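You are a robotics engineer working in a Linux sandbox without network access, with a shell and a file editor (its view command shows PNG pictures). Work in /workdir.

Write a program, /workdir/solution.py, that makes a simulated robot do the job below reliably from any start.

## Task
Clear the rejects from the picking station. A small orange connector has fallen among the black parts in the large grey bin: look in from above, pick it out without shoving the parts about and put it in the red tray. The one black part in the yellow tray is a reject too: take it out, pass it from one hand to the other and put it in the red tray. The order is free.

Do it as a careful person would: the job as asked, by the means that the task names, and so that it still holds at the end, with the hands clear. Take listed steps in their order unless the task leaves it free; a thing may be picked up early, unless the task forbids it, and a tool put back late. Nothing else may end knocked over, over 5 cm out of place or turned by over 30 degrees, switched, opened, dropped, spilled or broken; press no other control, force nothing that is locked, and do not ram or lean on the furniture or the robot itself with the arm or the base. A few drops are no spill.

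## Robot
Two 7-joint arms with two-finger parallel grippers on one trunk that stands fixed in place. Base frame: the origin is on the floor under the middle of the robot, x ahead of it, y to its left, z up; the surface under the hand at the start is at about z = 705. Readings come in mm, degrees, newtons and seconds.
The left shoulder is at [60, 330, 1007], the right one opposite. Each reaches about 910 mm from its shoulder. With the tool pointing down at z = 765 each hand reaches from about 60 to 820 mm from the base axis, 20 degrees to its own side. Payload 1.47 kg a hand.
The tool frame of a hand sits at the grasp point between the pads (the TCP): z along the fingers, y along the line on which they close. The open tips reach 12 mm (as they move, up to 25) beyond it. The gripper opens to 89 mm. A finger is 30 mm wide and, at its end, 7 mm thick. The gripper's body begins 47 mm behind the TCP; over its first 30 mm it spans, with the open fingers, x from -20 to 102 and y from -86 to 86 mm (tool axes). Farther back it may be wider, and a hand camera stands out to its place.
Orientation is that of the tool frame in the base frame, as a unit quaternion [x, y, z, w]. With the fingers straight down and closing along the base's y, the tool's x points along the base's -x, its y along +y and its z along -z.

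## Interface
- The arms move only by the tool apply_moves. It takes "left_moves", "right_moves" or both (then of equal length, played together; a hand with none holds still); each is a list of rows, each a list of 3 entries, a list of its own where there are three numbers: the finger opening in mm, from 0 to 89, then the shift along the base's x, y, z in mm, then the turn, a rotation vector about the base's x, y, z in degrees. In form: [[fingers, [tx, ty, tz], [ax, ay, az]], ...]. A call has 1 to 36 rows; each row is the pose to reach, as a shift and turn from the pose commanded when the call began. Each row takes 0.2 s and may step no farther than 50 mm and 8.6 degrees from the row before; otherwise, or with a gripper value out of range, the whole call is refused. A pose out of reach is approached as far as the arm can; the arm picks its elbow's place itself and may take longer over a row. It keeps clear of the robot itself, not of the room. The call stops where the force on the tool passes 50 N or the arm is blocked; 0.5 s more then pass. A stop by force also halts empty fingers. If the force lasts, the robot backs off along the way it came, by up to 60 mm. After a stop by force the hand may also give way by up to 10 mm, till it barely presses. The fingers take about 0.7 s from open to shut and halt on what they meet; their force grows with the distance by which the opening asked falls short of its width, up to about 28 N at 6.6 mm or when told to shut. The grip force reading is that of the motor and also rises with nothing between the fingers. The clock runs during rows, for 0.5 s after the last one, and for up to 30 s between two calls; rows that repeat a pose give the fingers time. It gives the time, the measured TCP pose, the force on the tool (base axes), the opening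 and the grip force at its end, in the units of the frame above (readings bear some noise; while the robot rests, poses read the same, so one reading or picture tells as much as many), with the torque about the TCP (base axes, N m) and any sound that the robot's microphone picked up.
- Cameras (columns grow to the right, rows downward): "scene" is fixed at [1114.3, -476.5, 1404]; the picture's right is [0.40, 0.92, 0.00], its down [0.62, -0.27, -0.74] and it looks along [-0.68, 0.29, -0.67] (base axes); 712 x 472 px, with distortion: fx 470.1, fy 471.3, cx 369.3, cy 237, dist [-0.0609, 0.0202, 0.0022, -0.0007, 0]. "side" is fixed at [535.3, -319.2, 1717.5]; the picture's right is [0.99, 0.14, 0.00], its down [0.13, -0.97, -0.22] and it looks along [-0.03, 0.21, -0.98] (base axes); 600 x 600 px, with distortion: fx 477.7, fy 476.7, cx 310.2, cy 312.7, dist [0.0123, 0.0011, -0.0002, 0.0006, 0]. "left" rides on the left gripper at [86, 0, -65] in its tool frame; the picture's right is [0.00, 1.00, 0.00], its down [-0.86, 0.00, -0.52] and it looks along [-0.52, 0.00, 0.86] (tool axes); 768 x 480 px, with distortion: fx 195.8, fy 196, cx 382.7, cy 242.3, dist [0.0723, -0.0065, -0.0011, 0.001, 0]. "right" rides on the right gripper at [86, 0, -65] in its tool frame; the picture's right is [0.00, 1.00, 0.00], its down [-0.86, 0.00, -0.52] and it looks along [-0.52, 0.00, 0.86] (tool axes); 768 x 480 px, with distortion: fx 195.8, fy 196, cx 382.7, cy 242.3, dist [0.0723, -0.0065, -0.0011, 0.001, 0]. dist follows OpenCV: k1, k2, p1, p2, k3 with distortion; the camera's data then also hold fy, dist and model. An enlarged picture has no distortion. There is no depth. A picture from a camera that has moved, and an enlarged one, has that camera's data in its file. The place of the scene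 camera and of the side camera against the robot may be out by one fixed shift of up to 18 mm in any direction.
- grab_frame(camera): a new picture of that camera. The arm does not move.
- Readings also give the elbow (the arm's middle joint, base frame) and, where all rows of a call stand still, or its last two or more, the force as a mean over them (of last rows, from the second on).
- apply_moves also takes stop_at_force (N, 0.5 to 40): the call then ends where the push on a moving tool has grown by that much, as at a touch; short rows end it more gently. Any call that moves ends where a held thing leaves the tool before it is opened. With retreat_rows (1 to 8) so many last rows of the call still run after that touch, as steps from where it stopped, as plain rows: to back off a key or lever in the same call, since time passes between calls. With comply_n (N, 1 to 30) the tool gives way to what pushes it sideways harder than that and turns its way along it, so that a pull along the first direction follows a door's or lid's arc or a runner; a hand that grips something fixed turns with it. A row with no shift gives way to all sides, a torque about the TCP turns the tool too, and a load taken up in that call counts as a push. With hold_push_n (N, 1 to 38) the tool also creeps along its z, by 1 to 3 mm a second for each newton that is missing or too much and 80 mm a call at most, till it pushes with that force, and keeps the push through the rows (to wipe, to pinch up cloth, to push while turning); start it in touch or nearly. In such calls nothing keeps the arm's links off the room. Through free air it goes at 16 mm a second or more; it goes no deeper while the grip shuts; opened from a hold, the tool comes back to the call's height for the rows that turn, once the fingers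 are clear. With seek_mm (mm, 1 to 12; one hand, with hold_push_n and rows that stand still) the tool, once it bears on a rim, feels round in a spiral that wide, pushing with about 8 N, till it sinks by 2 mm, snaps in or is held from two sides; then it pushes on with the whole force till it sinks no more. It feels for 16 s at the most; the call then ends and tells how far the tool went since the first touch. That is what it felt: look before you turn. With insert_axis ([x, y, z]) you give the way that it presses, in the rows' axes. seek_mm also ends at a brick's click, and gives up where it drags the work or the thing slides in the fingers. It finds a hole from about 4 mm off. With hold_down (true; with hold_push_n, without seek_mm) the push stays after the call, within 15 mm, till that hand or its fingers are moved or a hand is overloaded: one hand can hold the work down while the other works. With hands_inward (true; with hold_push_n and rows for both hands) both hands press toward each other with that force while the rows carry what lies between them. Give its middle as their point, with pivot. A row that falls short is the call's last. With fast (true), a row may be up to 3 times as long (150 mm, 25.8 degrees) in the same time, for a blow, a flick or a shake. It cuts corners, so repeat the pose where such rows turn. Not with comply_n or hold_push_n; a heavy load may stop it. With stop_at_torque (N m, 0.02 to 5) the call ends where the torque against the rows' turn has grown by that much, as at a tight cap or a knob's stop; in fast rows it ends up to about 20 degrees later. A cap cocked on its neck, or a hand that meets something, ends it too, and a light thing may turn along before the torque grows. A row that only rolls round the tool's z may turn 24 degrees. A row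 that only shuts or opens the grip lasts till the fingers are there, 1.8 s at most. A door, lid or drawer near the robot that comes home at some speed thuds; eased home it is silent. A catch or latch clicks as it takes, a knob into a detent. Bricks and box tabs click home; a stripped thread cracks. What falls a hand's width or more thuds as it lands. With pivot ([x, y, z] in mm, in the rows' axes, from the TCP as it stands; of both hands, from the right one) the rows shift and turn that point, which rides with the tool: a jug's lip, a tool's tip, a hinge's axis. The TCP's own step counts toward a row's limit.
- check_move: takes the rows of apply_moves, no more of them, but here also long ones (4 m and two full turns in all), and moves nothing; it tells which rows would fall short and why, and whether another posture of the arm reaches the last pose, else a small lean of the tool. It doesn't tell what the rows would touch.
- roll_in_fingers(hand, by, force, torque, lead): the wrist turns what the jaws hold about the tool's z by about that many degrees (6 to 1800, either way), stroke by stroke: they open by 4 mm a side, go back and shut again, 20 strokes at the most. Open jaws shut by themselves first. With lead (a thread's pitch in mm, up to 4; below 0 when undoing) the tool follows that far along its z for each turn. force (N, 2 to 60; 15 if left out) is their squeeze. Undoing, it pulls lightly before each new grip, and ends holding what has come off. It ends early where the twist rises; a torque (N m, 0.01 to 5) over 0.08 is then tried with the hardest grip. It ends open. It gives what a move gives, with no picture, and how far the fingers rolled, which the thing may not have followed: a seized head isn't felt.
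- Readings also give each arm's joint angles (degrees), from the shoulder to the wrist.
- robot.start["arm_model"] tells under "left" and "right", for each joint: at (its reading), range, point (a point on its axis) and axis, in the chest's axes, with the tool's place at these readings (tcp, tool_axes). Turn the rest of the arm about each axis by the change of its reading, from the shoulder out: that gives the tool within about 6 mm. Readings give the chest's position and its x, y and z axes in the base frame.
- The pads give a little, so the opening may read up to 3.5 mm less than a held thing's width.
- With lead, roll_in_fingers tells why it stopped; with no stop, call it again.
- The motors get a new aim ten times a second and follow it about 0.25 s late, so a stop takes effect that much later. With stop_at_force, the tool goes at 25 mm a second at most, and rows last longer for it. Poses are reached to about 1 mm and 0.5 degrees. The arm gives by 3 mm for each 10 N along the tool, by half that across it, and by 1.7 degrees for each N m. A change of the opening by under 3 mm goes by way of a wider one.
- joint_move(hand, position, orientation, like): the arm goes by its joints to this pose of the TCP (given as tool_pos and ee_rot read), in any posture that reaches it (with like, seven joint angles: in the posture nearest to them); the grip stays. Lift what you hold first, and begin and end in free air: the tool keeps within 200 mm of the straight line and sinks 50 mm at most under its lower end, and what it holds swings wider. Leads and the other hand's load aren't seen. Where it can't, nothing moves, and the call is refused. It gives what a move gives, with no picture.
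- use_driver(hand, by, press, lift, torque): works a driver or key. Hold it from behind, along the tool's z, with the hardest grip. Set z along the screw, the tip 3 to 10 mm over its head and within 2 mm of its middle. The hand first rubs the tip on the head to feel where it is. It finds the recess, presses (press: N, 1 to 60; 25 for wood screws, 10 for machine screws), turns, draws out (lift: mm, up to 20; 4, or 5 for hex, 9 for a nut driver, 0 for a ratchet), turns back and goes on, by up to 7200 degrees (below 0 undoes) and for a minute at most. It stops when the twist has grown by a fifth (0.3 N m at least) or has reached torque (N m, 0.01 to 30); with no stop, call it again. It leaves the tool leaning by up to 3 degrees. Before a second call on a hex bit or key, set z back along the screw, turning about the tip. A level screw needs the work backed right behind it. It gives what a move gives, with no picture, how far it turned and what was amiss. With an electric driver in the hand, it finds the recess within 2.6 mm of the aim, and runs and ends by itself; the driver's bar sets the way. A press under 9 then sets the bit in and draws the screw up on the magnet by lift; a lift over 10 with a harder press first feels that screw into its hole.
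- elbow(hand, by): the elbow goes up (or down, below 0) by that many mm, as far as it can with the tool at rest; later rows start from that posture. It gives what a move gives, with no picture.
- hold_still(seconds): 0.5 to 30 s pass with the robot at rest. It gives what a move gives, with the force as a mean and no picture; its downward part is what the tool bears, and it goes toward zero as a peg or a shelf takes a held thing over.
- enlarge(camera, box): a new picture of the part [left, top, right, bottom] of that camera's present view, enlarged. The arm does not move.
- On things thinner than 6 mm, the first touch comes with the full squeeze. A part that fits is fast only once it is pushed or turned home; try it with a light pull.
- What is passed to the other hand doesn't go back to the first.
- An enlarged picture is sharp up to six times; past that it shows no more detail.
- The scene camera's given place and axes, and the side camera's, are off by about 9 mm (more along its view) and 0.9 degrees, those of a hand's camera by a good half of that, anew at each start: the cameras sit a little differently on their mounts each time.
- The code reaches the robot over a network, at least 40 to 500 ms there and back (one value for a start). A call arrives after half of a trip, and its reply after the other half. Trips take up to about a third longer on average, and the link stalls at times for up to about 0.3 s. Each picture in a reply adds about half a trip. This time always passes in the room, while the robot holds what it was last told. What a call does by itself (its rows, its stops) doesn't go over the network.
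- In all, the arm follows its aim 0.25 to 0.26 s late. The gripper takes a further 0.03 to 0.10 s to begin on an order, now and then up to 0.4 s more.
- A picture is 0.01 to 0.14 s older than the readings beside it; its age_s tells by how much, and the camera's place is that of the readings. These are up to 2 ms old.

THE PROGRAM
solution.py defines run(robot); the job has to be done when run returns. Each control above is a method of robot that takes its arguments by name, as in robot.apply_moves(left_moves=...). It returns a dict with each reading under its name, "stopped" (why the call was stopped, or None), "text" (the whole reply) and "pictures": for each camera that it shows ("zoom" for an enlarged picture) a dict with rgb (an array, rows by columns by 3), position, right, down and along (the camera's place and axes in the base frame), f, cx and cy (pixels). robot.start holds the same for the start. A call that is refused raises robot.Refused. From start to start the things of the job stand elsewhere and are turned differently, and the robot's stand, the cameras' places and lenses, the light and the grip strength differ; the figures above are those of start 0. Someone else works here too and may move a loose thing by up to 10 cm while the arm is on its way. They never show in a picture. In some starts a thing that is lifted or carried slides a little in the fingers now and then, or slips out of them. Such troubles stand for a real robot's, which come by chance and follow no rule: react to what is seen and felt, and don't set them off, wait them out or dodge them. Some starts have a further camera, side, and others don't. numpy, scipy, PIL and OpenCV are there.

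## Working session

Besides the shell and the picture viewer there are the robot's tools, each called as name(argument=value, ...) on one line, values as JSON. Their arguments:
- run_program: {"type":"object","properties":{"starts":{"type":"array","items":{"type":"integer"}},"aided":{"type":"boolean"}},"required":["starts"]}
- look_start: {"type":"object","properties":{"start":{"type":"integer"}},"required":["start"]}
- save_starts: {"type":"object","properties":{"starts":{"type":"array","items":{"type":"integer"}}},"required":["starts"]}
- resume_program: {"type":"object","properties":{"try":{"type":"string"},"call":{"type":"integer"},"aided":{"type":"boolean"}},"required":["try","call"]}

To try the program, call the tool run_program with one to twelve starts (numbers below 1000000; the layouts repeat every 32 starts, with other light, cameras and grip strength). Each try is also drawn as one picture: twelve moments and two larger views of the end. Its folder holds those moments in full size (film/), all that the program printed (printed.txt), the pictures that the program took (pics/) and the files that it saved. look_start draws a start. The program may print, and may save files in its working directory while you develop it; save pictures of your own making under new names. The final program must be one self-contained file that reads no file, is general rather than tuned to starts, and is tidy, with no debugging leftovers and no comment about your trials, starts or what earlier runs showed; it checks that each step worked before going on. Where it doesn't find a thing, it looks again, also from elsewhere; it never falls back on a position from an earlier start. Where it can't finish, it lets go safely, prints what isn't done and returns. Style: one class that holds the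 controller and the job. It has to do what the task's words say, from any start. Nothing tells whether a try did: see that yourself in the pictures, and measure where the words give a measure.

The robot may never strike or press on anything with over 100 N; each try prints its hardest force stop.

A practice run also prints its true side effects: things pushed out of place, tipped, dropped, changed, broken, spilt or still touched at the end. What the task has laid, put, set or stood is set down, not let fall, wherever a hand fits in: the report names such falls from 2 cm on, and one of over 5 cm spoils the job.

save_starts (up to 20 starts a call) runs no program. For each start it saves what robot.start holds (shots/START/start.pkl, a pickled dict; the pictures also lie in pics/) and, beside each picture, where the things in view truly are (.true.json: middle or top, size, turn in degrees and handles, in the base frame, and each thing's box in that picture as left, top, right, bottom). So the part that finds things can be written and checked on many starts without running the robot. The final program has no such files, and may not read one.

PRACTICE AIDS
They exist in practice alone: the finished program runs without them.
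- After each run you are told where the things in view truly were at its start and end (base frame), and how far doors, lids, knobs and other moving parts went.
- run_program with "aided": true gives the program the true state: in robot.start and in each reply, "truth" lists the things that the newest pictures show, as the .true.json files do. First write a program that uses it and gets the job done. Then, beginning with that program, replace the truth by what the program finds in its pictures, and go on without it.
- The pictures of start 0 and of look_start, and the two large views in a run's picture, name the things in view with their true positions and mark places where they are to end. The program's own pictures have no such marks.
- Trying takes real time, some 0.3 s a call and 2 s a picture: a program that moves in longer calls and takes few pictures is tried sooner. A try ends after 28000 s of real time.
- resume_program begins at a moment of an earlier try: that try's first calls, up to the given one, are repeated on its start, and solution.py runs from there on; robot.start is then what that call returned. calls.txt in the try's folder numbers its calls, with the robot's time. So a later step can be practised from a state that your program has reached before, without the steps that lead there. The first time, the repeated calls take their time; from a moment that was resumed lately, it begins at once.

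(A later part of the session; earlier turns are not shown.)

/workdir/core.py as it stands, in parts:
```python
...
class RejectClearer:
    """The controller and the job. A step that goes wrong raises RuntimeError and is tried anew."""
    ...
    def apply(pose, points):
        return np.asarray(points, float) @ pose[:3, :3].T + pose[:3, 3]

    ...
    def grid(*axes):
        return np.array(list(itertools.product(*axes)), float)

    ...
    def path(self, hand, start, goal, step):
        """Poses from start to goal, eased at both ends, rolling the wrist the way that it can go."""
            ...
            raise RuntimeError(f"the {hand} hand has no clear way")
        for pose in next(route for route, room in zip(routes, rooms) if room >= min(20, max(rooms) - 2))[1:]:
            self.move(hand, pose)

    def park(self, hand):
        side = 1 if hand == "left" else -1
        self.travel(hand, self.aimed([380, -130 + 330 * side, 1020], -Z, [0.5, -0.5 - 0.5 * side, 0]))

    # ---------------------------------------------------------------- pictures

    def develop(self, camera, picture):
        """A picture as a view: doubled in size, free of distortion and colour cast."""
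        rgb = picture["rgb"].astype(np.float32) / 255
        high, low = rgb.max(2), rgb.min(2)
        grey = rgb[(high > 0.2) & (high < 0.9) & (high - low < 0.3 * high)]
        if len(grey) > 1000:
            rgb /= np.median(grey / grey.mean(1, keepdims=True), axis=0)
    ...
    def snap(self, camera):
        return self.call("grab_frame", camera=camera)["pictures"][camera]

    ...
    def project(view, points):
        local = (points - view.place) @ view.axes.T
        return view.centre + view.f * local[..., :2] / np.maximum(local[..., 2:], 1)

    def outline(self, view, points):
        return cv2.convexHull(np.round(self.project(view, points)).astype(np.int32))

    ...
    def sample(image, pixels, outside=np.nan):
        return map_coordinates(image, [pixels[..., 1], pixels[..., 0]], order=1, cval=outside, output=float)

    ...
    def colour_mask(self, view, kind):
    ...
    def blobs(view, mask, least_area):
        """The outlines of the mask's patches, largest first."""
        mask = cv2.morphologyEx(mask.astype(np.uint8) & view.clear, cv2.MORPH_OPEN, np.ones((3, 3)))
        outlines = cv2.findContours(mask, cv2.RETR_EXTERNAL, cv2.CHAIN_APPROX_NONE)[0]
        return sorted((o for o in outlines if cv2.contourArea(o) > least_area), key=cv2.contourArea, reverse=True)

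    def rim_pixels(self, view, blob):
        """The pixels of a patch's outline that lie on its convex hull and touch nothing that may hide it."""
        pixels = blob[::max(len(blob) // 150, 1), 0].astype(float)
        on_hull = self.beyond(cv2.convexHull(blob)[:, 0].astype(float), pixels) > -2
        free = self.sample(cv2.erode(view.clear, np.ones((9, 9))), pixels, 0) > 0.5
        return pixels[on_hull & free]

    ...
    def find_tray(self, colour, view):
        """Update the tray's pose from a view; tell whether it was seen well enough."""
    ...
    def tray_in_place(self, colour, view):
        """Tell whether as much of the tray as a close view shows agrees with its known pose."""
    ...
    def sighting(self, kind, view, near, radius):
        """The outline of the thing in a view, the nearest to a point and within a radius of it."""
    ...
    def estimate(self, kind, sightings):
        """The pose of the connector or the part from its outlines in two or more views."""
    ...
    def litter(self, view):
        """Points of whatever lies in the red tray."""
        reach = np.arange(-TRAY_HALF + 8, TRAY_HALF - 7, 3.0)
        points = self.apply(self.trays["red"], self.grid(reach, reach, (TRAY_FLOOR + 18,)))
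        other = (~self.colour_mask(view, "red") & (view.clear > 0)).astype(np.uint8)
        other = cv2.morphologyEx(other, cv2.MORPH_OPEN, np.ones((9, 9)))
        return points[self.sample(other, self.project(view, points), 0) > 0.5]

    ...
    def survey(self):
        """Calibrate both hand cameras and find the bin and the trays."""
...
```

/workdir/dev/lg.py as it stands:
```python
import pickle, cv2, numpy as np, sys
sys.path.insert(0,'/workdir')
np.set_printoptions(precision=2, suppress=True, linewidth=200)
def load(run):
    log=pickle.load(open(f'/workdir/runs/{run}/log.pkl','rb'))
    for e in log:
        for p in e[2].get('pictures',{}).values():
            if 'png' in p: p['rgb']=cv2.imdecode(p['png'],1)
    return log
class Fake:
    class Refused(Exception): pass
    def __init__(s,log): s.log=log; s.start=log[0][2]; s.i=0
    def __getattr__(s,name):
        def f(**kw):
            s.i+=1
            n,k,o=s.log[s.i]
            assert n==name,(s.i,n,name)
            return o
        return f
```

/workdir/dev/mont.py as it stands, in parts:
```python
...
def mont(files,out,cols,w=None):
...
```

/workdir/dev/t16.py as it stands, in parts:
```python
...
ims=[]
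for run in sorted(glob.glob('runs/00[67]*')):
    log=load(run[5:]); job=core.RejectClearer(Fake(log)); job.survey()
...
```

View /workdir/dev/m1.png

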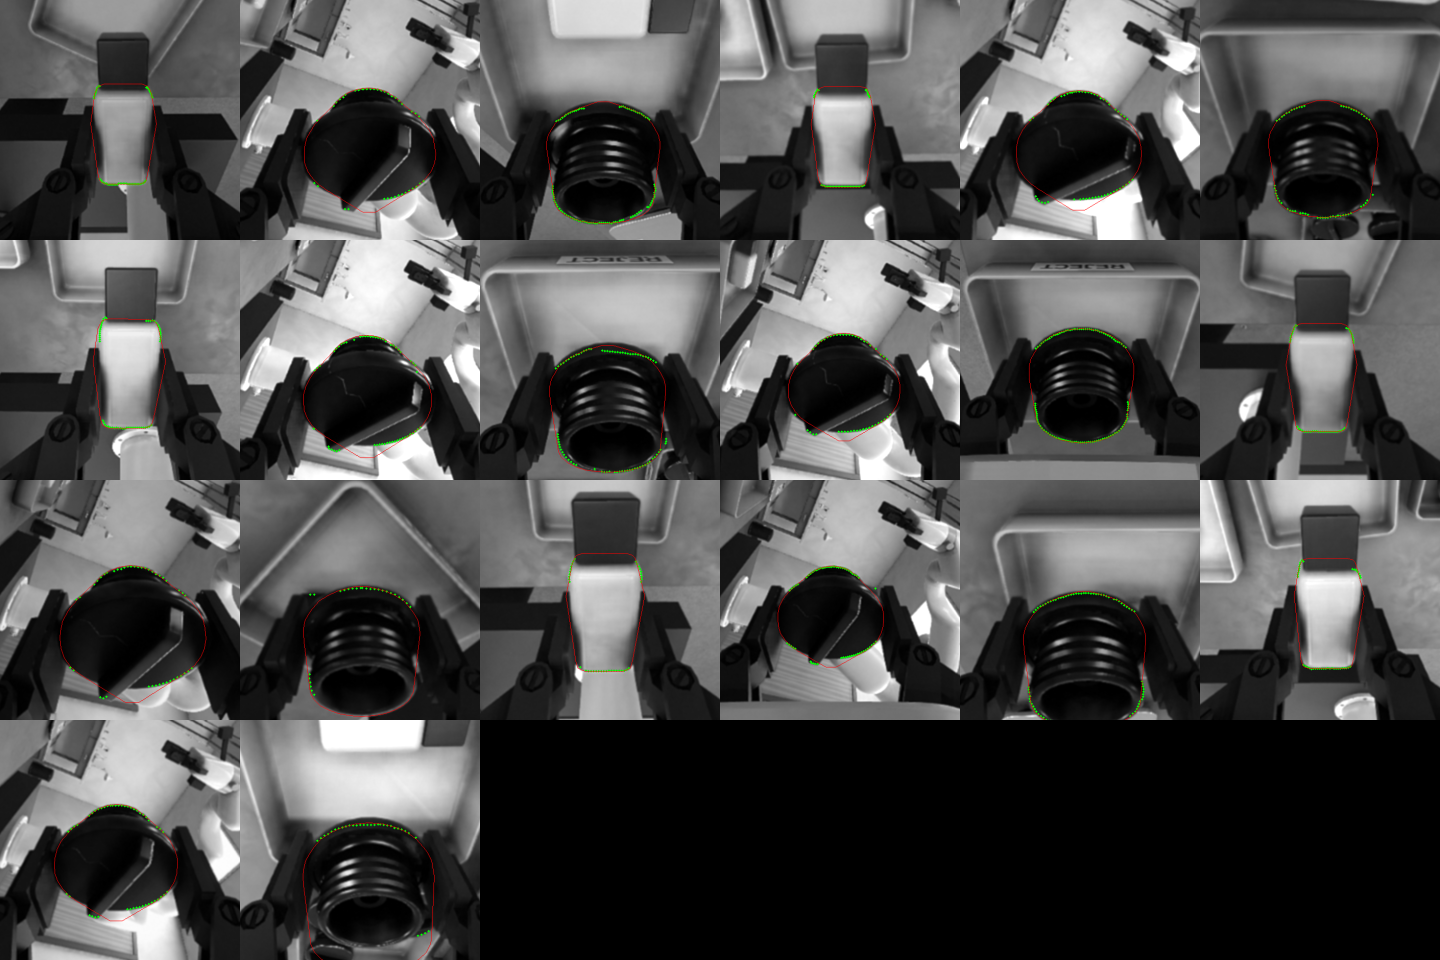

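```bash
cd /workdir && cat > dev/t17.py <<'E'
import sys,glob; sys.path.insert(0,'/workdir/dev')
from lg import *
import core, mont
from core import *
def rib(self, pose, views):
    across, along = np.arange(-10, 10.1, 0.5), np.linspace(-20, 20, 21)
    patch = self.grid(along, across, (8,))
    def edges(yaw):
        points = self.apply(self.pose(pose[:3, 3], yaw * Z), patch)
        total = 0
        for view in views:
            shades = self.sample(np.sqrt(view.value), self.project(view, points), 0).reshape(len(along), -1)
            total += np.abs(np.median(np.diff(shades), axis=0)).sum()
        return total
    sc=np.array([edges(y) for y in range(0,180,3)])
    y=sc.argmax()*3; far=np.abs((np.arange(0,180,3)-y+90)%180-90)>20
    return y, round(sc.max()/sc[far].max(),1)
for run in sorted(glob.glob('runs/00[67]*')):
    log=load(run[5:]); job=core.RejectClearer(Fake(log)); job.survey()
    vs=[]
    for i in (38,40,42):
        while log[i][0]!='grab_frame': i+=1
        job.state.update(log[i-1][2]); vs.append(job.develop('left',log[i][2]['pictures']['left']))
    t=[t for t in log[i][2]['truth'] if 'crack' in t['name']][0]
    s=[job.sighting('part',v,np.array(t['centre']),50) for v in vs]
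    pose,e=job.estimate('part',s)
    print(run,t['yaw'],(pose[:3,3]-t['centre']),rib(job,pose,vs),[rib(job,pose,[v]) for v in vs])
E
python3 dev/t17.py
```

```text
runs/006_start0 -90.0 [ 0.25 -0.08  5.83] (np.int64(90), np.float64(4.4)) [(np.int64(93), np.float64(4.5)), (np.int64(90), np.float64(3.8)), (np.int64(90), np.float64(4.2))]
runs/006_start4 -90.0 [-1.47  0.78  6.12] (np.int64(90), np.float64(5.0)) [(np.int64(90), np.float64(5.7)), (np.int64(90), np.float64(2.8)), (np.int64(90), np.float64(5.1))]
runs/007_start1 -90.0 [-1.6  -0.03  4.81] (np.int64(90), np.float64(4.8)) [(np.int64(90), np.float64(5.9)), (np.int64(90), np.float64(4.1)), (np.int64(90), np.float64(4.0))]
runs/007_start10 -90.0 [-0.26  0.93  6.08] (np.int64(90), np.float64(4.9)) [(np.int64(90), np.float64(5.5)), (np.int64(90), np.float64(3.9)), (np.int64(90), np.float64(4.4))]
runs/007_start11 -90.0 [-1.51  1.16  6.6 ] (np.int64(90), np.float64(4.5)) [(np.int64(90), np.float64(4.9)), (np.int64(90), np.float64(4.3)), (np.int64(90), np.float64(4.3))]
runs/007_start17 -90.0 [-0.18  0.    5.88] (np.int64(90), np.float64(5.5)) [(np.int64(90), np.float64(7.0)), (np.int64(90), np.float64(4.3)), (np.int64(90), np.float64(4.9))]
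runs/007_start2 -90.0 [-0.88  2.83  4.37] (np.int64(90), np.float64(4.2)) [(np.int64(90), np.float64(4.7)), (np.int64(90), np.float64(4.1)), (np.int64(90), np.float64(4.0))]
runs/007_start3 -90.0 [-0.58 -0.18  5.93] (np.int64(90), np.float64(4.7)) [(np.int64(90), np.float64(6.1)), (np.int64(90), np.float64(3.6)), (np.int64(90), np.float64(4.6))]
runs/007_start6 -90.0 [-1.1  0.4  5.4] (np.int64(90), np.float64(4.6)) [(np.int64(90), np.float64(4.2)), (np.int64(90), np.float64(4.1)), (np.int64(90), np.float64(4.6))]
runs/007_start7 -90.0 [-0.52  0.79  6.06] (np.int64(90), np.float64(4.4)) [(np.int64(90), np.float64(5.6)), (np.int64(90), np.float64(3.2)), (np.int64(90), np.float64(4.2))]
runs/007_start8 -90.0 [-1.4   1.44  4.04] (np.int64(90), np.float64(3.7)) [(np.int64(93), np.float64(3.5)), (np.int64(90), np.float64(3.1)), (np.int64(90), np.float64(3.2))]
runs/007_start9 -90.0 [-2.64  2.49  3.69] (np.int64(90), np.float64(3.7)) [(np.int64(90), np.float64(4.0)), (np.int64(90), np.float64(4.1)), (np.int64(90), np.float64(2.9))]
```

```bash
cd /workdir && cat > dev/t18.py <<'E'
import sys,glob; sys.path.insert(0,'/workdir/dev')
from lg import *
import core, mont
from core import *
ims=[]
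for run,a,b in (('007_start3',65,67),('007_start9',66,68),('007_start11',28,30)):
    log=load(run); job=core.RejectClearer(Fake(log)); job.survey(); job.note=print
    job.held['right']=SimpleNamespace(kind='part',pose=job.pose([0,0,5]),width=61) if a>40 else SimpleNamespace(kind='connector',pose=job.pose([0,0,17]),width=30)
    for i in (a,b):
        job.state.update(log[i-1][2]); v=job.develop('right',log[i][2]['pictures']['right'])
        if i==a: job.find_tray('red',v)
        else: job.tray_in_place('red',v)
        im=cv2.cvtColor(np.dstack([v.hue%360,v.saturation,v.value*np.where(v.clear,1,.5)]).astype(np.float32),cv2.COLOR_HSV2BGR); im=(np.clip(im,0,1)*255).astype(np.uint8)
        for q in job.rim_pixels(v,job.blobs(v,job.colour_mask(v,'red'),1500)[0]): cv2.circle(im,tuple(q.astype(int)),4,(0,255,0),-1)
        cv2.polylines(im,[job.outline(v,job.apply(job.trays['red'],job.shapes['red']))],True,(255,255,0),2)
        if i==a:
            for q in job.project(v,job.litter(v)): cv2.circle(im,tuple(q.astype(int)),2,(255,0,0),-1)
        ims.append(im[0:800,330:1230])
mont.mont(ims[::2]+ims[1::2],'dev/m1.png',3,450)
E
python3 dev/t18.py
```

```text
tray red [ 392.1  -318.18  704.7 ] 87.25249727605444 1.0040402133305335
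tray check red 6.760532293053069
tray red [ 573.44 -229.37  704.69] 6.433509672436628 0.6403034987243349
tray check red 4.975914543511168
tray red [ 317.   -277.64  704.83] 2.859505240777361 0.8685894455206553
tray check red 1.9499415656827541
```

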